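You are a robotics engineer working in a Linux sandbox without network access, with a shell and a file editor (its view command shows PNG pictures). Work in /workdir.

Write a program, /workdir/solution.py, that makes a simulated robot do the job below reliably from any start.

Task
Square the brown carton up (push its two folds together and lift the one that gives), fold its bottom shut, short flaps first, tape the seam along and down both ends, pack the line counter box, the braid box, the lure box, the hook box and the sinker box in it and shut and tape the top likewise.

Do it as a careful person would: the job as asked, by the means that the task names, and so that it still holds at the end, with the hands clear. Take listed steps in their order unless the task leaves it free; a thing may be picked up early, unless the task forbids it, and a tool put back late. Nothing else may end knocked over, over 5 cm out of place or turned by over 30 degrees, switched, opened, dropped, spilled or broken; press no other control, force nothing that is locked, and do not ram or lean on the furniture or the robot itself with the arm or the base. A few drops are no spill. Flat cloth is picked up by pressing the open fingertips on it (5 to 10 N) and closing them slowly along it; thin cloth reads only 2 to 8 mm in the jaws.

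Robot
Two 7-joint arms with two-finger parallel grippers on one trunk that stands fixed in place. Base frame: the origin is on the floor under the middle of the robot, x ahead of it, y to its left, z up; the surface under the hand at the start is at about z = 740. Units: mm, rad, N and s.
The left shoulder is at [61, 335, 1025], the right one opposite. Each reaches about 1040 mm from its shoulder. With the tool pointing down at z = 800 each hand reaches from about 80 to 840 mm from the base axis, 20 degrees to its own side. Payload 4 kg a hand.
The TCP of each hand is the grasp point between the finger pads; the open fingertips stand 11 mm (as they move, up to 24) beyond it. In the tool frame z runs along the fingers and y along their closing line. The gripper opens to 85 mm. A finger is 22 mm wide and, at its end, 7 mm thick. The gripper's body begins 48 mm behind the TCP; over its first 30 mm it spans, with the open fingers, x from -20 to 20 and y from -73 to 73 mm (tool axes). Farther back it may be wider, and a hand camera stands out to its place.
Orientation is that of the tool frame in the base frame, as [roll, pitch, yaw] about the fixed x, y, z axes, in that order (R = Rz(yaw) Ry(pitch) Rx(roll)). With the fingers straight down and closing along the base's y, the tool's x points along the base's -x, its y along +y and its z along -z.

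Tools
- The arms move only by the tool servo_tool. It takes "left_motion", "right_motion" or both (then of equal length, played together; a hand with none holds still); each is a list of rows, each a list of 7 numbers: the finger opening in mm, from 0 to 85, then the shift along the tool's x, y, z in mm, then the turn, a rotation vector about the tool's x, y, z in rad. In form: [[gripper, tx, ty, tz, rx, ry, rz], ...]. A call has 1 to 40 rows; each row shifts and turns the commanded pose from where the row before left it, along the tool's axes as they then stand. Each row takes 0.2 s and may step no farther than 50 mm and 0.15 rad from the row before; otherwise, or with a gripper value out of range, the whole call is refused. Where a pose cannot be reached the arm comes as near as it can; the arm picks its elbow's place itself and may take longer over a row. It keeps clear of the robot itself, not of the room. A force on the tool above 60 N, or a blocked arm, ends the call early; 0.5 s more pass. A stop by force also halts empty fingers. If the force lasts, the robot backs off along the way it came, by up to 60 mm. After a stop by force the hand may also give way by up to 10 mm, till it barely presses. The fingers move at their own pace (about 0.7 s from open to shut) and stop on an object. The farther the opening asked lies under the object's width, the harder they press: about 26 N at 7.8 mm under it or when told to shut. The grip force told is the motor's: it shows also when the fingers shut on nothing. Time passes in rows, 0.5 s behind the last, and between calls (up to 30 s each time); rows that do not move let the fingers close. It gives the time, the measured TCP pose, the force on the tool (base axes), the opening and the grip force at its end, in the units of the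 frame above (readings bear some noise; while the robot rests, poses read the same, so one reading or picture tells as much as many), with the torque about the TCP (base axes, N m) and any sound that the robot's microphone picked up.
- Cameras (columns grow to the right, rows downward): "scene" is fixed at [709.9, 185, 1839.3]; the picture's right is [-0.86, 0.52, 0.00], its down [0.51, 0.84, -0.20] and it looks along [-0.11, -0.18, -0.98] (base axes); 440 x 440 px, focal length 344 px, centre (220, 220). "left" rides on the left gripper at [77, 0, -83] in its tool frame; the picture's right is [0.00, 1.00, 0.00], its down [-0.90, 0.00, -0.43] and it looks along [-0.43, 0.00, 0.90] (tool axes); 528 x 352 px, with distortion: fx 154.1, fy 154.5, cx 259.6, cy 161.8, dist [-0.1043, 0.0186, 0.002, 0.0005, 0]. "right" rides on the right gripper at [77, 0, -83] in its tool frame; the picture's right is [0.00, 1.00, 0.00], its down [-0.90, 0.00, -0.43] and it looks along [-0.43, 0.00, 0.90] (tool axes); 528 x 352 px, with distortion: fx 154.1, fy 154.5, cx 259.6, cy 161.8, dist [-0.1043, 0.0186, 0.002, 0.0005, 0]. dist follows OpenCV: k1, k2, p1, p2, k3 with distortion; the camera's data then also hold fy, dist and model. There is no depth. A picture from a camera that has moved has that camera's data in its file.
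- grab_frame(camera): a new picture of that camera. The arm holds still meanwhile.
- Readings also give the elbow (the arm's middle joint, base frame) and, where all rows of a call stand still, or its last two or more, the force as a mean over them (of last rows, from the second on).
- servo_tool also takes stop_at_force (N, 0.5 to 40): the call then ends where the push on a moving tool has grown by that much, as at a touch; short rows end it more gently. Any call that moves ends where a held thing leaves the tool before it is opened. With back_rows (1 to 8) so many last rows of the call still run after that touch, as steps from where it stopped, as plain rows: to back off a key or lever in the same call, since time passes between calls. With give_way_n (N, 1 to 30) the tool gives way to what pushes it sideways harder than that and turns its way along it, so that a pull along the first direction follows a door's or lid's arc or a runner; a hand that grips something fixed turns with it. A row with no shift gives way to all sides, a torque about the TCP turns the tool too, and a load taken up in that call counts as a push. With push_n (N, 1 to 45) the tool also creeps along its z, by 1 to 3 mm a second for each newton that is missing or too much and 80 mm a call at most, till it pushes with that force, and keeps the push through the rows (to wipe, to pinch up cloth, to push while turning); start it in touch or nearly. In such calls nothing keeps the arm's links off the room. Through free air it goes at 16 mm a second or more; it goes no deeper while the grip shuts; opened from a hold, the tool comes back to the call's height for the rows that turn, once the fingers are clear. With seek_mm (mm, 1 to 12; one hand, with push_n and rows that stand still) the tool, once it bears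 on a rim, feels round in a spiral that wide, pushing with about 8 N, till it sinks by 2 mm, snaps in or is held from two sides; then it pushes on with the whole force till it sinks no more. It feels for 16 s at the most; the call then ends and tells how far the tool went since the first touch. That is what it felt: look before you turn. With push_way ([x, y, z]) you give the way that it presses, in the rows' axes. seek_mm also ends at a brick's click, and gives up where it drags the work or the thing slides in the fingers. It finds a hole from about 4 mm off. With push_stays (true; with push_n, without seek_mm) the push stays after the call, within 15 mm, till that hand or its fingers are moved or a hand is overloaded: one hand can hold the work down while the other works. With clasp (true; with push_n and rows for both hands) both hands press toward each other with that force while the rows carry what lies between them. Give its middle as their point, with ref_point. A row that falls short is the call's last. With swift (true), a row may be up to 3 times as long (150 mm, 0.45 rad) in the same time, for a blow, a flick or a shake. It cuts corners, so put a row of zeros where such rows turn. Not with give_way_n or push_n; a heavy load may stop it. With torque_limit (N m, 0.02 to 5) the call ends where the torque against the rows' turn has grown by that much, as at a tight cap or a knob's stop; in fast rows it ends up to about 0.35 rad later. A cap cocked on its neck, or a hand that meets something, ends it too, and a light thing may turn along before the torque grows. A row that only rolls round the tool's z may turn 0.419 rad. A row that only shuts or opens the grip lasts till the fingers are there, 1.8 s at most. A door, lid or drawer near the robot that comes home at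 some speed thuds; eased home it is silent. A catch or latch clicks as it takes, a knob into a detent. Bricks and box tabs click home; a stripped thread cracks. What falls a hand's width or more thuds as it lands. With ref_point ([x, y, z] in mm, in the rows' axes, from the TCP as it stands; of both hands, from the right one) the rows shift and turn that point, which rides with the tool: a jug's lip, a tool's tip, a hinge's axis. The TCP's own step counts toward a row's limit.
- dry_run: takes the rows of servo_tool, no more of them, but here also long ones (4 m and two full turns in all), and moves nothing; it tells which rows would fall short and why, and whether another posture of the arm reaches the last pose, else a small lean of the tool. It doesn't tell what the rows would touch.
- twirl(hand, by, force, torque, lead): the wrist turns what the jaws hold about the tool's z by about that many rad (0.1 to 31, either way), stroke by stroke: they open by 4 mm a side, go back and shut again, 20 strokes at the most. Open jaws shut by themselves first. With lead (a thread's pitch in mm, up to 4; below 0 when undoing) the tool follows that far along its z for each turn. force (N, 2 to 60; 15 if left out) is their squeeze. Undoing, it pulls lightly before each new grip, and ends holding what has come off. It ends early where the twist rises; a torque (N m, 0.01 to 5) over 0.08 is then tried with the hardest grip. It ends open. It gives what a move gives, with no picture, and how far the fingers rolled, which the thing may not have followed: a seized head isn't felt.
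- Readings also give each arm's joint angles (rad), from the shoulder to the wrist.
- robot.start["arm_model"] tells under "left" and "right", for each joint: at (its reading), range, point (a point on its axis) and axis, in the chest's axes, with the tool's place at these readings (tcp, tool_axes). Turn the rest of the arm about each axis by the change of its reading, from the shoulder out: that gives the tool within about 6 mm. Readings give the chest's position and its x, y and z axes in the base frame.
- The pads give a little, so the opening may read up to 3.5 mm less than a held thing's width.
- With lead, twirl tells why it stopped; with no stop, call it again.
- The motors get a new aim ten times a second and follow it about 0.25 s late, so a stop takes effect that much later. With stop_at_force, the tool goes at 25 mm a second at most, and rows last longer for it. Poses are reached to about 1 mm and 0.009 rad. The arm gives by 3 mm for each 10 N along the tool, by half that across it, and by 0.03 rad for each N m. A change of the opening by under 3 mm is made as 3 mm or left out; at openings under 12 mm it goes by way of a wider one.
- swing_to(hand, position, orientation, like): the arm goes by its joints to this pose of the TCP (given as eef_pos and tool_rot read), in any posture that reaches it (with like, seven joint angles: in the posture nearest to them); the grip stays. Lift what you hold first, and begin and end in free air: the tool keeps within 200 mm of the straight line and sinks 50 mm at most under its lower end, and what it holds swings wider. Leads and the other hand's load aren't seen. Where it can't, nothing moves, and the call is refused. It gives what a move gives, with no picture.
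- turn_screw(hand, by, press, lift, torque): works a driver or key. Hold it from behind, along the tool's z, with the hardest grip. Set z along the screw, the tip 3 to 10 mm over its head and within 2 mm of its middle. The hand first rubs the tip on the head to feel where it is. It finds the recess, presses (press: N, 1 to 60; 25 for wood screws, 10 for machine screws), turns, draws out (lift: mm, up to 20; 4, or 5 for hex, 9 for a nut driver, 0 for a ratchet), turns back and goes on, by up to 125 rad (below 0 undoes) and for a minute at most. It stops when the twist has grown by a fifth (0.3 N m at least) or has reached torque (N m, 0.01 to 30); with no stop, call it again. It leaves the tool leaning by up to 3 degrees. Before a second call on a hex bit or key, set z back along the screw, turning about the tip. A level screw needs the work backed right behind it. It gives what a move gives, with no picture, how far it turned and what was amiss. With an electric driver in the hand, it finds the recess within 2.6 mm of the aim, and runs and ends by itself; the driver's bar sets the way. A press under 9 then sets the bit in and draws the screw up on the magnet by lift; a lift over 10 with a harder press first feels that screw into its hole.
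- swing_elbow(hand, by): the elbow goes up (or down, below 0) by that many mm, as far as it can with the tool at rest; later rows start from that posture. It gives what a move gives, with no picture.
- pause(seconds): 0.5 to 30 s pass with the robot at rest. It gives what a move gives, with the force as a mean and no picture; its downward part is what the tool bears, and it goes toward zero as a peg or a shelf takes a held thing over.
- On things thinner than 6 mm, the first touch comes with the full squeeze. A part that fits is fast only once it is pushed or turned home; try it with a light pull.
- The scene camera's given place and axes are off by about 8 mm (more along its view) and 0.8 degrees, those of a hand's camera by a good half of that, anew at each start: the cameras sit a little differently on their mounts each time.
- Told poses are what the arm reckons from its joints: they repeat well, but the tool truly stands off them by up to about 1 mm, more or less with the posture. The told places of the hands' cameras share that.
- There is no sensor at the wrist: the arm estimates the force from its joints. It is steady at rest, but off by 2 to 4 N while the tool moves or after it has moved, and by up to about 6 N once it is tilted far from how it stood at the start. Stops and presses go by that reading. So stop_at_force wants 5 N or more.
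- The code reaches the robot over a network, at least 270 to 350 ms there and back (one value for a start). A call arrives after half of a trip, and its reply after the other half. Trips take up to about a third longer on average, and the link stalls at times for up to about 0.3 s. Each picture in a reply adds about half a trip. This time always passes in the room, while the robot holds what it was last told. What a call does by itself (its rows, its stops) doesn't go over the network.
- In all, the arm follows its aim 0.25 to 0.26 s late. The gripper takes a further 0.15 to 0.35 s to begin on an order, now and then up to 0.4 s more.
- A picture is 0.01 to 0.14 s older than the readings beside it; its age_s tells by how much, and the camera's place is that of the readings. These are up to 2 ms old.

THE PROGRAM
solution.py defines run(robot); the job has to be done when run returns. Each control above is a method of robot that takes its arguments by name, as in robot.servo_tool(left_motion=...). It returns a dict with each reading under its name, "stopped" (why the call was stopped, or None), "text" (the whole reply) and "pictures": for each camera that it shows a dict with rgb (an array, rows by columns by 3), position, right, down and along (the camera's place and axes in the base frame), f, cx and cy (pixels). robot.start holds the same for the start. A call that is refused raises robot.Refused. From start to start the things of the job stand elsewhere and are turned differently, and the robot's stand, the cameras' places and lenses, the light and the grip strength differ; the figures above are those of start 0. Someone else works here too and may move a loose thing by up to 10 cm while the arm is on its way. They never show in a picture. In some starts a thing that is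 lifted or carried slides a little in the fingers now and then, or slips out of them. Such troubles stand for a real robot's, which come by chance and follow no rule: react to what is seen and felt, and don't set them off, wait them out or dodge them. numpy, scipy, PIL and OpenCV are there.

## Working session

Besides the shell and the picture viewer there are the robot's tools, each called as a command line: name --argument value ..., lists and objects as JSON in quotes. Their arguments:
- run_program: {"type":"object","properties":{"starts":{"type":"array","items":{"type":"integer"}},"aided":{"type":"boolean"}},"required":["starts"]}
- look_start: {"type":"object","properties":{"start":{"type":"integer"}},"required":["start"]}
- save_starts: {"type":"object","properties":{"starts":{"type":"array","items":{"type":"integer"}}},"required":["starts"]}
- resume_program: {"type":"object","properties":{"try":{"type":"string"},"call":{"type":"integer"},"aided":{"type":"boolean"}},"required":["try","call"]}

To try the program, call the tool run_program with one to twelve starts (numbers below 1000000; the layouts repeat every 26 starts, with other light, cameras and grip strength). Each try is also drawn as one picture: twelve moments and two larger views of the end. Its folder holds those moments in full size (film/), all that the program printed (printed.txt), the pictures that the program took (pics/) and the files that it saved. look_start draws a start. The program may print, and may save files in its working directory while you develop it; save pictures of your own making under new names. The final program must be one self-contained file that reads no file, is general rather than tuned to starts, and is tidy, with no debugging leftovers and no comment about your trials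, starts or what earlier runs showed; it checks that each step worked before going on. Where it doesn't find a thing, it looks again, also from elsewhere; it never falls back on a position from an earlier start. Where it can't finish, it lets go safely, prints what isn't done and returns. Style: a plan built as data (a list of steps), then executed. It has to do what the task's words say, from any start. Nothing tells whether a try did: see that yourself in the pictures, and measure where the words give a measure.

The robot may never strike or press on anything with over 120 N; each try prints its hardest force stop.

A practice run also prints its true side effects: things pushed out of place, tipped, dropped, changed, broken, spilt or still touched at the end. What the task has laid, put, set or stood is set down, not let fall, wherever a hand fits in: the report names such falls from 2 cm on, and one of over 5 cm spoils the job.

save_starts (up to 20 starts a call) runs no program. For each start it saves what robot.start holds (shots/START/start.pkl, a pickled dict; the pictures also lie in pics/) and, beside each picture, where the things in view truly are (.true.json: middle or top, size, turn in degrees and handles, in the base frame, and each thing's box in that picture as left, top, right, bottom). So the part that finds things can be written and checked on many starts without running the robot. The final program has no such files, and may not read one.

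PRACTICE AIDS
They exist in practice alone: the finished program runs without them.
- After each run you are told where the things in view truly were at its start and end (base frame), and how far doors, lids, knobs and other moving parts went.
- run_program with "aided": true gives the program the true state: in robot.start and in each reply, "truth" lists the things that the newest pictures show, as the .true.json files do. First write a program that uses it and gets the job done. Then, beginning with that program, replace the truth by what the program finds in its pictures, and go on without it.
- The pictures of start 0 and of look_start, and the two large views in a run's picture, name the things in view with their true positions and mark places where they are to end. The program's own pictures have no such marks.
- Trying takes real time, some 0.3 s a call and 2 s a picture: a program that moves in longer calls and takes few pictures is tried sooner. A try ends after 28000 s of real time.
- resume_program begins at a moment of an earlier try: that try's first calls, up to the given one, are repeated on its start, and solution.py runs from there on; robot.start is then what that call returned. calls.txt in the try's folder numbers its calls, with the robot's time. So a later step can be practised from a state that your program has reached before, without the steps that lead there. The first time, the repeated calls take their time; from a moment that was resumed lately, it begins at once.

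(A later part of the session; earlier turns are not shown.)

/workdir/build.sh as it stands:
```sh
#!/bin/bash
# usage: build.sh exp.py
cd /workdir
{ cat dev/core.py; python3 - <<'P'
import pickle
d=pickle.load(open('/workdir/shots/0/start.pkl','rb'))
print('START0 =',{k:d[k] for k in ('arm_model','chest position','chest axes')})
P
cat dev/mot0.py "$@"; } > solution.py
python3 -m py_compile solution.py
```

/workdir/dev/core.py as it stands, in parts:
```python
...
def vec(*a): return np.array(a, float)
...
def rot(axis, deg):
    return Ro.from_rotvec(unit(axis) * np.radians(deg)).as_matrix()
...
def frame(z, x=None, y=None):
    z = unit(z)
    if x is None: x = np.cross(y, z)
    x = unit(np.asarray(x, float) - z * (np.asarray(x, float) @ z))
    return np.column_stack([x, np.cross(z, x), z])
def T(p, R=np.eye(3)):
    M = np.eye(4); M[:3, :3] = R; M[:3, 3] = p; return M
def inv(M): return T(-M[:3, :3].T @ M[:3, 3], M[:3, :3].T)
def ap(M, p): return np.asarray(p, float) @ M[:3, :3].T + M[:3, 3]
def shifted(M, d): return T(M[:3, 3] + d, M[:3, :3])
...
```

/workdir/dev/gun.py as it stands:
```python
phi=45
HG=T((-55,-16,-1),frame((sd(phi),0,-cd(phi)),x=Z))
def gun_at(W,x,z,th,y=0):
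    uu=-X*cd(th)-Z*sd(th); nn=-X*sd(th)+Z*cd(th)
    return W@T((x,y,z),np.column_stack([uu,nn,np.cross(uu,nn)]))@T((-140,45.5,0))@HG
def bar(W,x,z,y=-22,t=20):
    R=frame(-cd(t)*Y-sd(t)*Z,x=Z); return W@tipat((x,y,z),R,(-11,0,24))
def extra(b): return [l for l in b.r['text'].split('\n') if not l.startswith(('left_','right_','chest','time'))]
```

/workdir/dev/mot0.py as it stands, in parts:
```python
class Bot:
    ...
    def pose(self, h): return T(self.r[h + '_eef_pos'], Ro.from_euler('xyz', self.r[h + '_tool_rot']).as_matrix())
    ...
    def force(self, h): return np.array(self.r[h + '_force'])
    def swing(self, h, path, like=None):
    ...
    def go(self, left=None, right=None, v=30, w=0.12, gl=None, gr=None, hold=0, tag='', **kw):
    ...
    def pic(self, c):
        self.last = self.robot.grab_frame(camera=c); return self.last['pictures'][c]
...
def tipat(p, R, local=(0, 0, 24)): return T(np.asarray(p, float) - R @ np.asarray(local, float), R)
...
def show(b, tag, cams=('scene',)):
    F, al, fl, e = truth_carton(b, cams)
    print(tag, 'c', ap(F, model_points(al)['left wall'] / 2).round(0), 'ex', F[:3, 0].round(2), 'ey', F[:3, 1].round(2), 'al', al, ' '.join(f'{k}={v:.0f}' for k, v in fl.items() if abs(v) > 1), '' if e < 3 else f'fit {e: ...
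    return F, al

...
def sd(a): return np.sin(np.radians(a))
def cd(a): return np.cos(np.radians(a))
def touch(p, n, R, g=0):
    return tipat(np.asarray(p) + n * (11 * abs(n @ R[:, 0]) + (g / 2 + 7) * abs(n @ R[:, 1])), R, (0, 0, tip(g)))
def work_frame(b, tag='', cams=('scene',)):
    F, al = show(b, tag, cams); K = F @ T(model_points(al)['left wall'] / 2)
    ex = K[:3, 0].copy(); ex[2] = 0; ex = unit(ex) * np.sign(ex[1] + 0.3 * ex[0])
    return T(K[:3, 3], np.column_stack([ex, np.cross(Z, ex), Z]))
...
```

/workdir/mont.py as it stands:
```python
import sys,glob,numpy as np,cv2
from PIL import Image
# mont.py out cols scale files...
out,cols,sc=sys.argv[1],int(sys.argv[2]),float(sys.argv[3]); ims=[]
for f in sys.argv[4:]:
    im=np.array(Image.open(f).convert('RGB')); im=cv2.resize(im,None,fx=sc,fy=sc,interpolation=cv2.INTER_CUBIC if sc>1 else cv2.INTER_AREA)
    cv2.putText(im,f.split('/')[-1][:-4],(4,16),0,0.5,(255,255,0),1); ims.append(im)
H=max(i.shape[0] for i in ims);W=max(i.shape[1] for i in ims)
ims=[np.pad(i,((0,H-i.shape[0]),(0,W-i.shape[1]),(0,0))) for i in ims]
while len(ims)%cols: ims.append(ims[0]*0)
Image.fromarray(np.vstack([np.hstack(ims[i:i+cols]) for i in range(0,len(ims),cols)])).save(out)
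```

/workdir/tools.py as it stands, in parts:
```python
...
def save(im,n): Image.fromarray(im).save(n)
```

View /workdir/v/a.png

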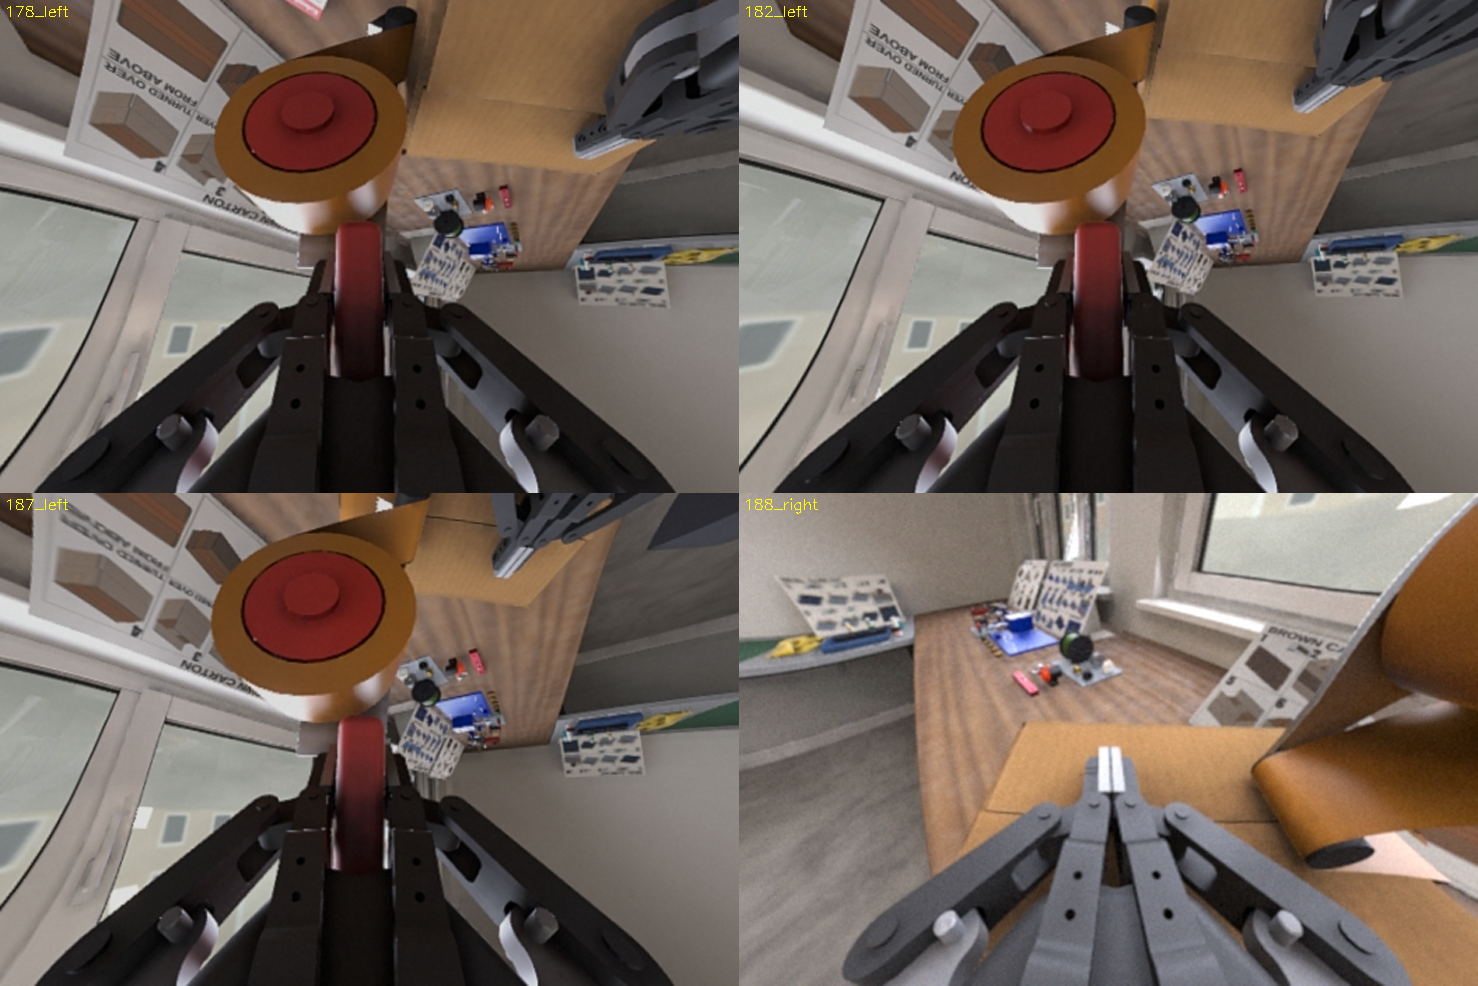

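```bash
cd /workdir
sed -i "s/not l.startswith(('left_','right_','chest','time'))/not l.startswith(('left','right','chest','time','stops'))/" dev/gun.py
cat > dev/e16.py <<'E'
def run(robot):
    b=Bot(robot); b.grip={'left':0,'right':0}
    W=T((593,117,866),rot(Z,97))
    def rep(s):
        print(s,ap(inv(W)@b.pose('left')@inv(HG),(140,-45.5,0)).round(0),'F',(W[:3,:3].T@b.force('left')).round(0),'R',(W[:3,:3].T@b.force('right')).round(0),extra(b) or '')
    def mv(x,z,th,v=6,**k): b.go(left=gun_at(W,x,z,th),v=v,hold=2,**k); rep((x,z,th))
    b.go(right=bar(W,40,46,-26,17),v=4,hold=2); rep('bar')
    W=work_frame(b,'bar')
    mv(-135,-5,88); mv(-115,-5,88); mv(-115,50,88)
    mv(-118,62,88); mv(-112,68,88); mv(-102,66,88); mv(-95,60,88); mv(-70,60,88); show(b,'')
    b.go(right=[bar(W,40,70,-22,17),bar(W,40,75,110,17)]); rep('off'); show(b,'')
    mv(0,60,65,10); mv(80,60,40,10); W=work_frame(b,'')
    b.go(right=[bar(W,-60,75,110),bar(W,-60,70,0)]); b.go(right=bar(W,-60,44,-2),v=4,hold=2); rep('hold'); show(b,'')
    mv(110,60,38); mv(119,59,36); mv(123,54,35); mv(121,45,35); mv(119,30,35); mv(119,0,35); b.pic('left')
    for th in (45,55,62,70,80): mv(120,0,th)
    b.pic('left'); show(b,'')
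    mv(140,0,80); mv(190,20,80); b.pic('left')
    b.go(right=[bar(W,-60,75,0),bar(W,-60,130,130)]); b.pic('right'); show(b,'')
E
./build.sh dev/gun.py dev/e16.py
```

```text
(no output)
```

resume_program --try "runs/020_start4" --call 127 --aided true

```text
start 4: the program ran to its end; ended at 604 s after 39 calls; force stops 0; side effects: pc gun is still touched; picture: runs/022_start4/film.png
truly, at the start (base frame, mm): line counter box middle [513.0, -251.0, 760.0], turned 64.0 degrees; brown carton inside top [619.0, 230.0, 818.0], turned -135.0 degrees; braid box middle [497.0, -80.0, 758.0], turned -42.0 degrees; lure box middle [428.0, -128.0, 754.0], turned 106.0 degrees; hook box middle [606.0, -115.0, 752.0], turned -115.0 degrees; sinker box middle [336.0, 93.0, 754.0], turned 129.0 degrees; brown carton left bottom flap middle [615.0, 283.0, 748.0], turned to 0.0 degrees (shut 90.0, open 0.0); brown carton front bottom flap middle [588.0, 261.0, 742.0], turned to 0.0 degrees (shut 90.0, open 0.0); brown carton back bottom flap middle [482.0, 155.0, 751.0], turned to 0.0 degrees (shut 90.0, open 0.0); brown carton left wall middle [675.0, 223.0, 748.0], turned to 2.0 degrees (shut 90.0, open 0.0); brown carton back wall middle [545.0, 92.0, 751.0], turned to 178.0 degrees (shut 90.0, open 0.0); brown carton left top flap middle [735.0, 163.0, 748.0], turned to 0.0 degrees (shut 90.0, open 0.0); brown carton front top flap middle [713.0, 135.0, 742.0], turned to 0.0 degrees (shut 90.0, open 0.0); brown carton back top flap middle [607.0, 29.0, 751.0], turned to 0.0 degrees (shut 90.0, open 0.0)
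truly, at the end (base frame, mm): brown carton middle [514.0, 119.0, 866.0], turned -84.0 degrees; line counter box middle [513.0, -251.0, 760.0], turned 64.0 degrees; brown carton inside top [590.0, 127.0, 911.0], turned -84.0 degrees; braid box middle [497.0, -80.0, 758.0], turned -42.0 degrees; lure box middle [428.0, -128.0, 754.0], turned 106.0 degrees; hook box middle [606.0, -115.0, 752.0], turned -115.0 degrees; sinker box middle [336.0, 93.0, 754.0], turned 129.0 degrees; red tape gun middle [569.0, 293.0, 1033.0], turned -99.0 degrees; brown carton front bottom flap middle [552.0, 123.0, 917.0], turned to 90.4 degrees (shut 90.0, open 0.0); brown carton right bottom flap middle [600.0, 51.0, 913.0], turned to 90.3 degrees (shut 90.0, open 0.0); brown carton left bottom flap middle [582.0, 197.0, 913.0], turned to 90.1 degrees (shut 90.0, open 0.0); brown carton right wall middle [603.0, 13.0, 866.0], turned to 87.5 degrees (shut 90.0, open 0.0); brown carton back bottom flap middle [630.0, 125.0, 917.0], turned to 90.2 degrees (shut 90.0, open 0.0); brown carton left wall middle [579.0, 235.0, 866.0], turned to 87.5 degrees (shut 90.0, open 0.0); brown carton front top flap middle [515.0, 119.0, 778.0], turned to 0.6 degrees (shut 90.0, open 0.0); brown carton back wall middle [668.0, 129.0, 866.0], turned to 92.5 degrees (shut 90.0, open 0.0)
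truly, parts that move: brown carton left bottom flap turns from 90 (shut) to 0 (open) degrees: 0 at the start, 0 to 90.1 on the way, 90.1 at the end; brown carton front bottom flap turns from 90 (shut) to 0 (open) degrees: 0 at the start, 0 to 90.4 on the way, 90.4 at the end; brown carton back bottom flap turns from 90 (shut) to 0 (open) degrees: 0 at the start, 0 to 90.3 on the way, 90.2 at the end; brown carton left wall turns from 90 (shut) to 0 (open) degrees: 2 at the start, 2 to 89.7 on the way, 87.5 at the end; brown carton back wall turns from 90 (shut) to 0 (open) degrees: 178 at the start, 90.3 to 178 on the way, 92.5 at the end; brown carton left top flap turns from 90 (shut) to 0 (open) degrees: 0 at the start, 0 to 0 on the way, -0 at the end; brown carton front top flap turns from 90 (shut) to 0 (open) degrees: 0 at the start, 0 to 0.6 on the way, 0.6 at the end; brown carton back top flap turns from 90 (shut) to 0 (open) degrees: 0 at the start, 0 to 3.4 on the way, 3.4 at the end
bar [-163.   -5.   -5.] F [ 0. -1. -0.] R [-3. -2. 13.] 
bar c [592. 116. 866.] ex [-0.13  0.99  0.  ] ey [ 0. -0.  1.] al 89.7 bb=90 fb=84 lb=90 rb=90 
(-135, -5, 88) [-135.   -1.   -6.] F [-1. -1. -1.] R [-2. -1. 13.] 
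(-115, -5, 88) [-125.    2.   -5.] F [-4. -1. -3.] R [-1. -1. 14.] 
(-115, 50, 88) [-124.    1.   51.] F [-5. -1. -2.] R [-1. -1. 14.] ['heard: rip, rip']
(-118, 62, 88) [-118.    0.   61.] F [-1. -1. -1.] R [-1. -1. 14.] 
(-112, 68, 88) [-116.    0.   68.] F [-2. -1. -1.] R [-1. -1. 14.] 
(-102, 66, 88) [-110.    0.   67.] F [-4. -1.  2.] R [-1. -1. 14.] 
(-95, 60, 88) [-108.   -1.   65.] F [-5. -1.  5.] R [-1. -1. 14.] ['heard: rip']
(-70, 60, 88) [-70.  -2.  66.] F [-1. -1.  4.] R [ 1.  0. 10.] ['heard: rip']
 c [588. 124. 866.] ex [-0.11  0.99  0.  ] ey [ 0. -0.  1.] al 87.4 bb=90 fb=90 lb=90 rb=90 
off [-69.  -2.  65.] F [ 1. -2.  5.] R [-0. -1. -1.] 
 c [589. 125. 866.] ex [-0.11  0.99  0.  ] ey [ 0. -0.  1.] al 87.4 bb=90 fb=90 lb=90 rb=90 
(0, 60, 65) [-2. -2. 66.] F [-1. -1.  5.] R [ 1. -0. -0.] ['heard: rip, rip']
(80, 60, 40) [77. -2. 66.] F [-1. -1.  8.] R [-0. -1. -0.] ['heard: rip, rip']
 c [591. 125. 866.] ex [-0.11  0.99  0.  ] ey [ 0. -0.  1.] al 87.4 bb=90 fb=90 lb=90 rb=90 
hold [70. -1. 66.] F [-1. -2.  8.] R [-5.  4. 16.] 
 c [594. 125. 866.] ex [-0.11  0.99 -0.  ] ey [-0.  0.  1.] al 87.4 bb=90 fb=90 lb=90 rb=90 
(110, 60, 38) [108.  -0.  66.] F [-1. -0.  6.] R [-4.  2. 16.] ['heard: rip']
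(119, 59, 36) [122.   0.  58.] F [ 2. -1.  3.] R [-4.  2. 16.] 
(123, 54, 35) [127.   1.  51.] F [ 2.  0. -1.] R [-4.  3. 16.] 
(121, 45, 35) [125.   1.  43.] F [ 2. -1. -1.] R [-4.  3. 16.] 
(119, 30, 35) [124.  -0.  27.] F [ 2. -1. -1.] R [-4.  2. 16.] 
(119, 0, 35) [124.   1.  -2.] F [ 1.  1. -1.] R [-4.  3. 16.] 
(120, 0, 45) [123.   1.  -1.] F [ 1. -1. -1.] R [-4.  2. 16.] 
(120, 0, 55) [127.   1.  -1.] F [ 4. -0.  0.] R [-4.  2. 16.] ['heard: snap']
(120, 0, 62) [132.  -2.   2.] F [11. -1.  7.] R [-4.  2. 16.] 
(120, 0, 70) [138.  -3.   6.] F [15. -0. 10.] R [-5.  1. 16.] 
(120, 0, 80) [141.  -5.  13.] F [15. -2. 19.] R [-5.  2. 16.] 
 c [594. 124. 866.] ex [-0.11  0.99 -0.  ] ey [-0.  0.  1.] al 87.5 bb=90 bt=3 fb=90 lb=90 rb=90 
(140, 0, 80) [147.  -3.   8.] F [ 7. -2. 11.] R [-5.  2. 16.] 
(190, 20, 80) [191.   1.  20.] F [-1.  1. -1.] R [-5.  2. 16.] 
 c [591. 124. 866.] ex [-0.11  0.99  0.  ] ey [ 0. -0.  1.] al 87.5 bb=90 fb=90 lb=90 rb=90
```

```bash
cd /workdir
ls runs/022_start4/pics | tail -12 | tr '\n' ' '; tail -22 runs/022_start4/calls.txt | tr '\n' ';'; python3 mont.py v/a.png 2 1.4 $(ls runs/022_start4/pics/*left.png | tail -3) $(ls runs/022_start4/pics/*right.png | tail -1)
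```

```text
197_left.json 197_left.png 203_left.json 203_left.png 204_scene.json 204_scene.png 207_left.json 207_left.png 209_right.json 209_right.png 210_scene.json 210_scene.png 145 567.8 s servo_tool;146 568.1 s grab_frame;147 571.1 s servo_tool;148 573.0 s servo_tool;149 574.7 s servo_tool;150 576.3 s servo_tool;151 578.2 s servo_tool;152 580.5 s servo_tool;153 580.8 s grab_frame;154 583.4 s servo_tool;155 585.9 s servo_tool;156 588.2 s servo_tool;157 590.4 s servo_tool;158 592.8 s servo_tool;159 593.2 s grab_frame;160 593.7 s grab_frame;161 595.9 s servo_tool;162 599.7 s servo_tool;163 600.1 s grab_frame;164 602.7 s servo_tool;165 603.0 s grab_frame;166 603.5 s grab_frame;
```

View /workdir/v/a.png

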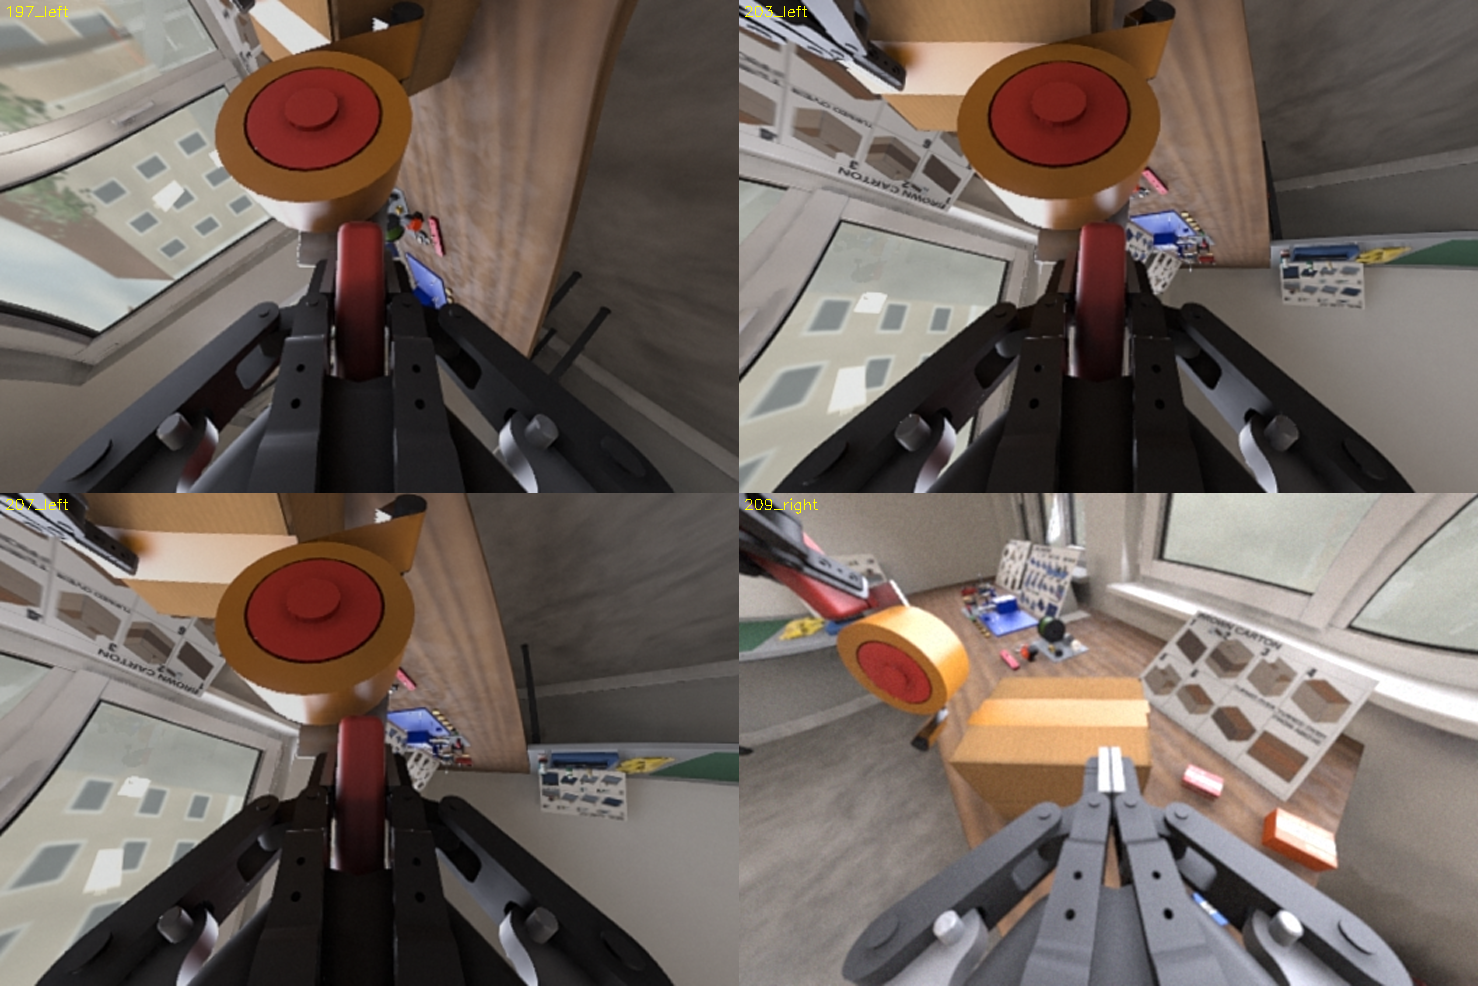

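```bash
cd /workdir && cat >> dev/mot0.py <<'E'
def eye(at, to, up=Z):
    R = frame(np.asarray(to, float) - at, x=up); return tipat(at, R, (77, 0, -83))
E
cat > dev/e17.py <<'E'
def run(robot):
    b=Bot(robot); b.grip={'left':0,'right':0}
    W=T((591,124,866),rot(Z,96))
    b.go(right=shifted(b.cmd['right'],(0,-150,80)))
    b.swing('right',W@eye(vec(-290,20,130),(-114,0,0))); b.pic('right')
    b.go(left=shifted(b.cmd['left'],(-50,200,50)))
    b.swing('left',W@eye(vec(400,120,200),(114,-100,-50))); b.pic('left')
E
./build.sh dev/gun.py dev/e17.py
```

```text
(no output)
```

resume_program --try "runs/022_start4" --call 164

```text
start 4: the program ran to its end; ended at 622 s after 6 calls; force stops 0; side effects: pc gun is still touched; picture: runs/023_start4/film.png
truly, at the start (base frame, mm): line counter box middle [513.0, -251.0, 760.0], turned 64.0 degrees; brown carton inside top [619.0, 230.0, 818.0], turned -135.0 degrees; braid box middle [497.0, -80.0, 758.0], turned -42.0 degrees; lure box middle [428.0, -128.0, 754.0], turned 106.0 degrees; hook box middle [606.0, -115.0, 752.0], turned -115.0 degrees; sinker box middle [336.0, 93.0, 754.0], turned 129.0 degrees; brown carton left bottom flap middle [615.0, 283.0, 748.0], turned to 0.0 degrees (shut 90.0, open 0.0); brown carton front bottom flap middle [588.0, 261.0, 742.0], turned to 0.0 degrees (shut 90.0, open 0.0); brown carton back bottom flap middle [482.0, 155.0, 751.0], turned to 0.0 degrees (shut 90.0, open 0.0); brown carton left wall middle [675.0, 223.0, 748.0], turned to 2.0 degrees (shut 90.0, open 0.0); brown carton back wall middle [545.0, 92.0, 751.0], turned to 178.0 degrees (shut 90.0, open 0.0); brown carton left top flap middle [735.0, 163.0, 748.0], turned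 to 0.0 degrees (shut 90.0, open 0.0); brown carton front top flap middle [713.0, 135.0, 742.0], turned to 0.0 degrees (shut 90.0, open 0.0); brown carton back top flap middle [607.0, 29.0, 751.0], turned to 0.0 degrees (shut 90.0, open 0.0)
truly, at the end (base frame, mm): brown carton middle [518.0, 110.0, 866.0], turned -82.0 degrees; line counter box middle [513.0, -251.0, 760.0], turned 64.0 degrees; brown carton inside top [594.0, 120.0, 911.0], turned -82.0 degrees; braid box middle [497.0, -80.0, 758.0], turned -42.0 degrees; lure box middle [428.0, -128.0, 754.0], turned 106.0 degrees; hook box middle [606.0, -115.0, 752.0], turned -115.0 degrees; sinker box middle [336.0, 93.0, 754.0], turned 129.0 degrees; red tape gun middle [497.0, 463.0, 958.0], turned -47.0 degrees; brown carton right wall middle [609.0, 8.0, 866.0], turned to 89.6 degrees (shut 90.0, open 0.0); brown carton right top flap middle [609.0, 8.0, 782.0], turned to -0.0 degrees (shut 90.0, open 0.0); brown carton right bottom flap middle [604.0, 46.0, 913.0], turned to 90.2 degrees (shut 90.0, open 0.0); carton leaflet middle [834.0, -226.0, 825.0], turned -135.0 degrees; brown carton front bottom flap middle [556.0, 115.0, 917.0], turned to 90.3 degrees (shut 90.0, open 0.0); brown carton back bottom flap middle [632.0, 124.0, 917.0], turned to 90.2 degrees (shut 90.0, open 0.0); brown carton back wall middle [670.0, 129.0, 866.0], turned to 90.4 degrees (shut 90.0, open 0.0); brown carton front top flap middle [519.0, 110.0, 778.0], turned to 1.2 degrees (shut 90.0, open 0.0)
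truly, parts that move: brown carton left bottom flap turns from 90 (shut) to 0 (open) degrees: 0 at the start, 0 to 90.2 on the way, 90 at the end; brown carton front bottom flap turns from 90 (shut) to 0 (open) degrees: 0 at the start, 0 to 90.4 on the way, 90.3 at the end; brown carton back bottom flap turns from 90 (shut) to 0 (open) degrees: 0 at the start, 0 to 90.3 on the way, 90.2 at the end; brown carton left wall turns from 90 (shut) to 0 (open) degrees: 2 at the start, 2 to 89.7 on the way, 89.6 at the end; brown carton back wall turns from 90 (shut) to 0 (open) degrees: 178 at the start, 90.3 to 178 on the way, 90.4 at the end; brown carton left top flap turns from 90 (shut) to 0 (open) degrees: 0 at the start, 0 to 0 on the way, -0 at the end; brown carton front top flap turns from 90 (shut) to 0 (open) degrees: 0 at the start, 0 to 1.2 on the way, 1.2 at the end; brown carton back top flap turns from 90 (shut) to 0 (open) degrees: 0 at the start, 0 to 0 on the way, 0 at the end
```

```bash
cd /workdir && python3 mont.py v/a.png 2 1.5 $(ls runs/023_start4/pics/*.png | tail -2)
```

```text
(no output)
```

View /workdir/v/a.png

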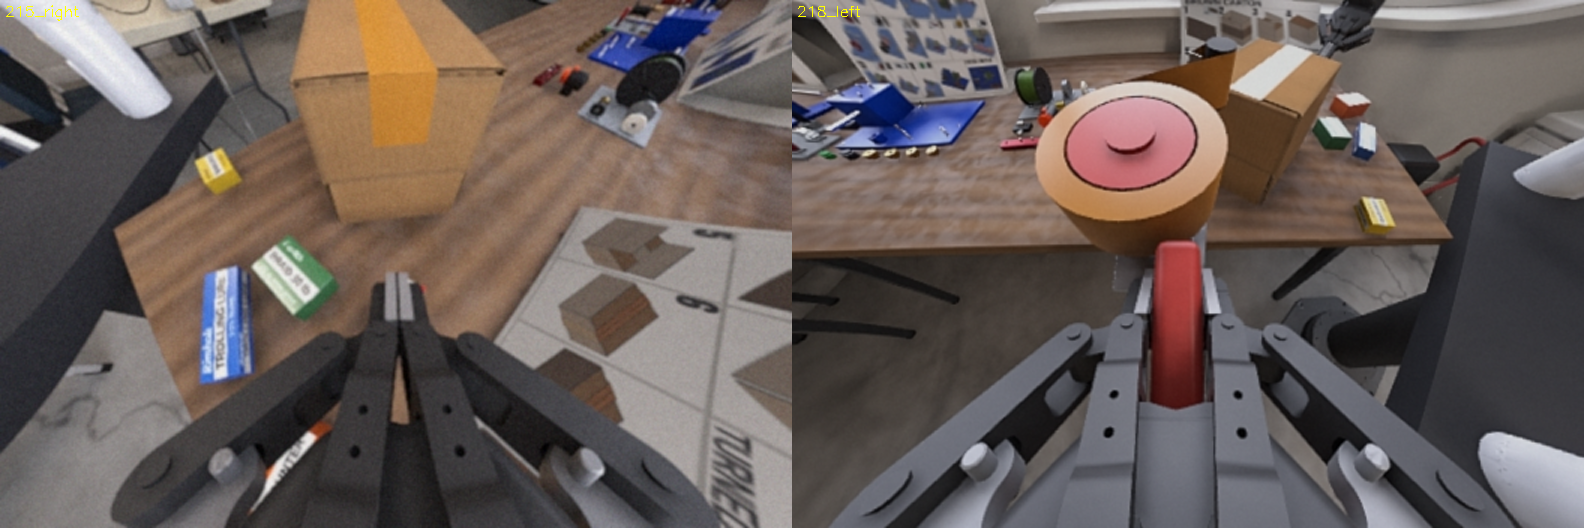

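```bash
cd /workdir && cat > dev/e17.py <<'E'
def run(robot):
    b=Bot(robot); b.grip={'left':0,'right':0}
    W=T((594,120,866),rot(Z,98))
    b.go(left=shifted(b.cmd['left'],(-50,200,50)))
    b.swing('left',W@eye(vec(330,130,110),(200,-200,-50))); b.pic('left')
E
./build.sh dev/gun.py dev/e17.py
```

```text
(no output)
```

resume_program --try "runs/022_start4" --call 164

```text
start 4: the program ran to its end; ended at 605 s after 2 calls; force stops 0; side effects: pc gun is still touched; picture: runs/024_start4/film.png
truly, at the start (base frame, mm): line counter box middle [513.0, -251.0, 760.0], turned 64.0 degrees; brown carton inside top [619.0, 230.0, 818.0], turned -135.0 degrees; braid box middle [497.0, -80.0, 758.0], turned -42.0 degrees; lure box middle [428.0, -128.0, 754.0], turned 106.0 degrees; hook box middle [606.0, -115.0, 752.0], turned -115.0 degrees; sinker box middle [336.0, 93.0, 754.0], turned 129.0 degrees; brown carton left bottom flap middle [615.0, 283.0, 748.0], turned to 0.0 degrees (shut 90.0, open 0.0); brown carton front bottom flap middle [588.0, 261.0, 742.0], turned to 0.0 degrees (shut 90.0, open 0.0); brown carton back bottom flap middle [482.0, 155.0, 751.0], turned to 0.0 degrees (shut 90.0, open 0.0); brown carton left wall middle [675.0, 223.0, 748.0], turned to 2.0 degrees (shut 90.0, open 0.0); brown carton back wall middle [545.0, 92.0, 751.0], turned to 178.0 degrees (shut 90.0, open 0.0); brown carton left top flap middle [735.0, 163.0, 748.0], turned to 0.0 degrees (shut 90.0, open 0.0); brown carton front top flap middle [713.0, 135.0, 742.0], turned to 0.0 degrees (shut 90.0, open 0.0); brown carton back top flap middle [607.0, 29.0, 751.0], turned to 0.0 degrees (shut 90.0, open 0.0)
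truly, at the end (base frame, mm): brown carton middle [518.0, 110.0, 866.0], turned -82.0 degrees; line counter box middle [513.0, -251.0, 760.0], turned 64.0 degrees; brown carton inside top [594.0, 120.0, 911.0], turned -82.0 degrees; braid box middle [497.0, -80.0, 758.0], turned -42.0 degrees; lure box middle [428.0, -128.0, 754.0], turned 106.0 degrees; hook box middle [606.0, -115.0, 752.0], turned -115.0 degrees; sinker box middle [336.0, 93.0, 754.0], turned 129.0 degrees; red tape gun middle [524.0, 493.0, 1083.0], turned -78.0 degrees; brown carton front bottom flap middle [556.0, 115.0, 917.0], turned to 90.3 degrees (shut 90.0, open 0.0); brown carton right bottom flap middle [604.0, 46.0, 913.0], turned to 90.2 degrees (shut 90.0, open 0.0); brown carton right wall middle [609.0, 8.0, 866.0], turned to 89.6 degrees (shut 90.0, open 0.0); brown carton back bottom flap middle [632.0, 124.0, 917.0], turned to 90.2 degrees (shut 90.0, open 0.0); brown carton left bottom flap middle [584.0, 192.0, 913.0], turned to 90.0 degrees (shut 90.0, open 0.0); brown carton front top flap middle [519.0, 110.0, 778.0], turned to 1.2 degrees (shut 90.0, open 0.0); brown carton left wall middle [580.0, 230.0, 866.0], turned to 89.6 degrees (shut 90.0, open 0.0); brown carton back wall middle [670.0, 129.0, 866.0], turned to 90.4 degrees (shut 90.0, open 0.0)
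truly, parts that move: brown carton left bottom flap turns from 90 (shut) to 0 (open) degrees: 0 at the start, 0 to 90 on the way, 90 at the end; brown carton front bottom flap turns from 90 (shut) to 0 (open) degrees: 0 at the start, 0 to 90.3 on the way, 90.3 at the end; brown carton back bottom flap turns from 90 (shut) to 0 (open) degrees: 0 at the start, 0 to 90.2 on the way, 90.2 at the end; brown carton left wall turns from 90 (shut) to 0 (open) degrees: 2 at the start, 2 to 89.6 on the way, 89.6 at the end; brown carton back wall turns from 90 (shut) to 0 (open) degrees: 178 at the start, 90.4 to 178 on the way, 90.4 at the end; brown carton left top flap turns from 90 (shut) to 0 (open) degrees: 0 at the start, 0 to 0 on the way, -0 at the end; brown carton front top flap turns from 90 (shut) to 0 (open) degrees: 0 at the start, 0 to 1.2 on the way, 1.2 at the end; brown carton back top flap turns from 90 (shut) to 0 (open) degrees: 0 at the start, 0 to 0 on the way, 0 at the end
POOR POSTURE left [462. 418. 872.] -9
```

```bash
cd /workdir && python3 - <<'P'
from PIL import Image
import glob
im=Image.open(sorted(glob.glob('runs/024_start4/pics/*left.png'))[-1]).crop((264,0,528,200)).resize((1056,800),Image.BICUBIC); im.save('v/a.png')
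P
```

```text
(no output)
```

View /workdir/v/a.png

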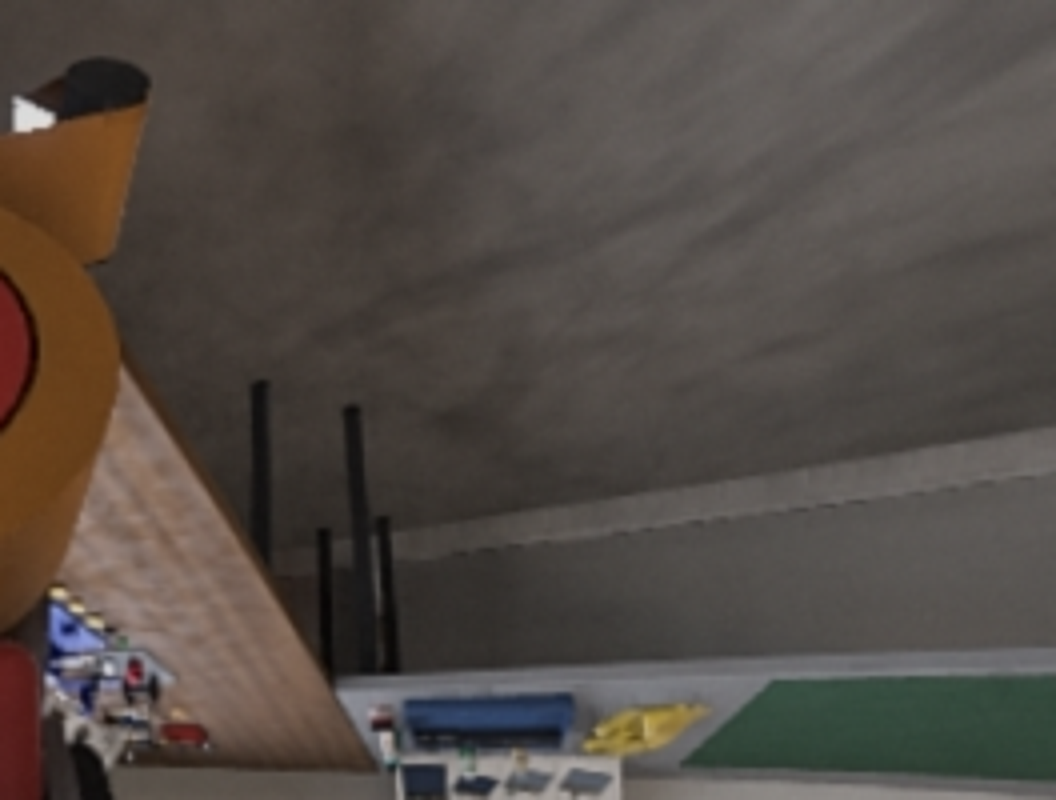

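```bash
cd /workdir
cat > dev/e18.py <<'E'
def run(robot):
    b=Bot(robot); b.grip={'left':0,'right':0}
    g=vec(937,182,769); a=np.radians(-47); u=vec(np.cos(a),np.sin(a),0); n=np.cross(Z,u)
    M=T(g,np.column_stack([u,n,Z]))@HG
    b.go(left=shifted(b.cmd['left'],(0,100,80)),right=shifted(b.cmd['right'],(0,-200,60)))
    b.go(left=[shifted(M,(-100,100,250)),shifted(M,(0,0,60))]); b.go(left=shifted(M,(0,0,0)),v=8,hold=2,tag='down')
    b.go(gl=60,hold=4); b.go(left=[M@T((0,0,-70)),shifted(M@T((0,0,-70)),(-80,80,200))],gl=60)
    W=work_frame(b,'')
    def hand(s,roll,pitch,off,up=0):
        Rr=rot(X,roll); R=frame(-s*X*cd(pitch)-Z*sd(pitch),x=-Z)
        return shifted(W@T((0,0,0),Rr)@touch(s*X*(114+off),s*X,R,85),up*Z)
    b.go(gl=85,gr=85,hold=1)
    b.swing('left',W@eye(vec(330,-20,150),(114,0,0))); b.pic('left')
    A=T((560,60,1150),frame(-Z,x=X))
    b.go(left=shifted(b.cmd['left'],(0,50,120)))
    b.go(gr=45,hold=1); b.swing('right',A); b.swing('left',eye(vec(590,400,1250),(590,60,1210))); b.pic('left')
    b.go(right=T((560,60,1150),frame(-Z,x=-Y))); b.pic('left')
    b.go(right=T((560,-160,1100),frame(-Z,x=-Y)),gr=85)
    sg=1 if W[0,1]<0 else -1
    for h,s in (('left',1),('right',-1)):
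        b.swing(h,[hand(s,0,30,60,120),hand(s,0,30,0)]+[hand(s,k*30,30-k*65/6,0,90) for k in range(7)]+[hand(s,180,-35,0,-73)])
    def both(L,**k): b.go(left=[hand(1,*a) for a in L],right=[hand(-1,*a) for a in L],**k)
    def fr(s): print(s,*[f"{h[0]} F {(W[:3,:3].T@b.r[h+'_force']).round(0)}" for h in ('left','right')],end=' ')
    both([(0,30,40),(0,30,5)]); both([(0,30,-4)],v=3,hold=2); fr('clasp'); show(b,'')
    both([(0,30,-4,90)],v=15,hold=2); fr('up'); show(b,'')
    both([(k*15,30-k*65/12,-4,90) for k in range(7)],w=0.1,hold=2); fr('90'); show(b,'')
    both([(k*15,30-k*65/12,-4,90) for k in range(7,13)],w=0.1,hold=2); fr('180'); show(b,'')
    both([(180,-35,-4,-50)],v=15); both([(180,-35,-4,-73)],v=5,hold=2); fr('down'); show(b,'')
    both([(180,-35,15,-73),(180,-35,50,0),(180,-35,90,150)],v=20); show(b,'free')
E
./build.sh dev/gun.py dev/e18.py
```

```text
(no output)
```

resume_program --try "runs/022_start4" --call 164 --aided true

```text
start 4: the program ran to its end; ended at 704 s after 32 calls; force stops 0; side effects: none; picture: runs/025_start4/film.png
truly, at the start (base frame, mm): line counter box middle [513.0, -251.0, 760.0], turned 64.0 degrees; brown carton inside top [619.0, 230.0, 818.0], turned -135.0 degrees; braid box middle [497.0, -80.0, 758.0], turned -42.0 degrees; lure box middle [428.0, -128.0, 754.0], turned 106.0 degrees; hook box middle [606.0, -115.0, 752.0], turned -115.0 degrees; sinker box middle [336.0, 93.0, 754.0], turned 129.0 degrees; brown carton left bottom flap middle [615.0, 283.0, 748.0], turned to 0.0 degrees (shut 90.0, open 0.0); brown carton front bottom flap middle [588.0, 261.0, 742.0], turned to 0.0 degrees (shut 90.0, open 0.0); brown carton back bottom flap middle [482.0, 155.0, 751.0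], turned to 0.0 degrees (shut 90.0, open 0.0); brown carton left wall middle [675.0, 223.0, 748.0], turned to 2.0 degrees (shut 90.0, open 0.0); brown carton back wall middle [545.0, 92.0, 751.0], turned to 178.0 degrees (shut 90.0, open 0.0); brown carton left top flap middle [735.0, 163.0, 748.0], turned to 0.0 degrees (shut 90.0, open 0.0); brown carton front top flap middle [713.0, 135.0, 742.0], turned to 0.0 degrees (shut 90.0, open 0.0); brown carton back top flap middle [607.0, 29.0, 751.0], turned to 0.0 degrees (shut 90.0, open 0.0)
truly, at the end (base frame, mm): brown carton middle [671.0, 129.0, 792.0], turned -83.0 degrees; line counter box middle [513.0, -251.0, 760.0], turned 64.0 degrees; brown carton inside top [595.0, 120.0, 748.0], turned -83.0 degrees; braid box middle [497.0, -80.0, 758.0], turned -42.0 degrees; lure box middle [428.0, -128.0, 754.0], turned 106.0 degrees; hook box middle [606.0, -115.0, 752.0], turned -115.0 degrees; sinker box middle [336.0, 93.0, 754.0], turned 129.0 degrees; brown carton left top flap middle [581.0, 230.0, 877.0], turned to -0.0 degrees (shut 90.0, open 0.0); brown carton right top flap middle [609.0, 8.0, 877.0], turned to -0.0 degrees (shut 90.0, open 0.0); brown carton left wall middle [581.0, 230.0, 792.0], turned to 89.6 degrees (shut 90.0, open 0.0); brown carton right wall middle [609.0, 8.0, 792.0], turned to 89.6 degrees (shut 90.0, open 0.0); brown carton back top flap middle [520.0, 109.0, 881.0], turned to 1.3 degrees (shut 90.0, open 0.0); brown carton front top flap middle [670.0, 129.0, 881.0], turned to 0.8 degrees (shut 90.0, open 0.0); brown carton left bottom flap middle [586.0, 192.0, 746.0], turned to 90.0 degrees (shut 90.0, open 0.0); brown carton right bottom flap middle [604.0, 46.0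, 746.0], turned to 90.0 degrees (shut 90.0, open 0.0); brown carton back wall middle [519.0, 109.0, 792.0], turned to 90.4 degrees (shut 90.0, open 0.0)
truly, parts that move: brown carton left bottom flap turns from 90 (shut) to 0 (open) degrees: 0 at the start, 0 to 90 on the way, 90 at the end; brown carton front bottom flap turns from 90 (shut) to 0 (open) degrees: 0 at the start, 0 to 90.3 on the way, 90.3 at the end; brown carton back bottom flap turns from 90 (shut) to 0 (open) degrees: 0 at the start, 0 to 90.2 on the way, 90.2 at the end; brown carton left wall turns from 90 (shut) to 0 (open) degrees: 2 at the start, 2 to 89.6 on the way, 89.6 at the end; brown carton back wall turns from 90 (shut) to 0 (open) degrees: 178 at the start, 90.4 to 178 on the way, 90.4 at the end; brown carton left top flap turns from 90 (shut) to 0 (open) degrees: 0 at the start, 0 to 0 on the way, -0 at the end; brown carton front top flap turns from 90 (shut) to 0 (open) degrees: 0 at the start, 0 to 0.8 on the way, 0.8 at the end; brown carton back top flap turns from 90 (shut) to 0 (open) degrees: 0 at the start, 0 to 1.5 on the way, 1.3 at the end
down t 615.8   l: p [889. 212. 774.] e [1.5 0.4 6.5] F [-0.7 -0.4  7.8] g 22.1 
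 c [594. 119. 866.] ex [-0.13  0.99  0.  ] ey [-0. -0.  1.] al 89.6 bb=90 bt=2 fb=90 lb=90 rb=90 
POOR POSTURE right [ 560.   60. 1150.] -9
 t 642.8  ['rightrow 16 (row 16: joint 6 at its end (1 is at the shoulder); short by 14.0 mm and 0.105 rad)'] r: p [ 547.   37. 1141.] e [-12.9 -23.2  -8.7] F [-1.5 -1.8 -0.4] g 45.1 
clasp l F [3. 1. 3.] r F [-9.  0. -1.]  c [595. 119. 866.] ex [-0.13  0.99  0.  ] ey [ 0. -0.  1.] al 89.6 bb=90 fb=90 lb=90 rb=90 
up l F [ 3. -0.  1.] r F [-7. -2. -2.]  c [596. 118. 956.] ex [-0.13  0.99  0.  ] ey [-0. -0.  1.] al 89.6 bb=90 fb=90 lb=90 rb=90 
90 l F [ 3. -0.  3.] r F [-9. -2. -1.]  c [597. 119. 954.] ex [-0.13  0.99  0.  ] ey [ 0.99  0.13 -0.  ] al 89.6 bb=90 fb=90 lb=90 rb=90 
180 l F [3. 0. 3.] r F [-9.  0. -2.]  c [594. 119. 948.] ex [-0.13  0.99 -0.  ] ey [-0.08 -0.01 -1.  ] al 89.6 bb=90 fb=90 lb=90 rb=90 
down l F [ 2. -1.  4.] r F [-8. -1.  2.]  c [595. 119. 792.] ex [-0.13  0.99  0.  ] ey [ 0.  0. -1.] al 89.6 bb=90 fb=90 lb=90 rb=90 
free c [595. 119. 792.] ex [-0.13  0.99  0.  ] ey [ 0.  0. -1.] al 89.6 bt=1 lb=90 rb=90
```

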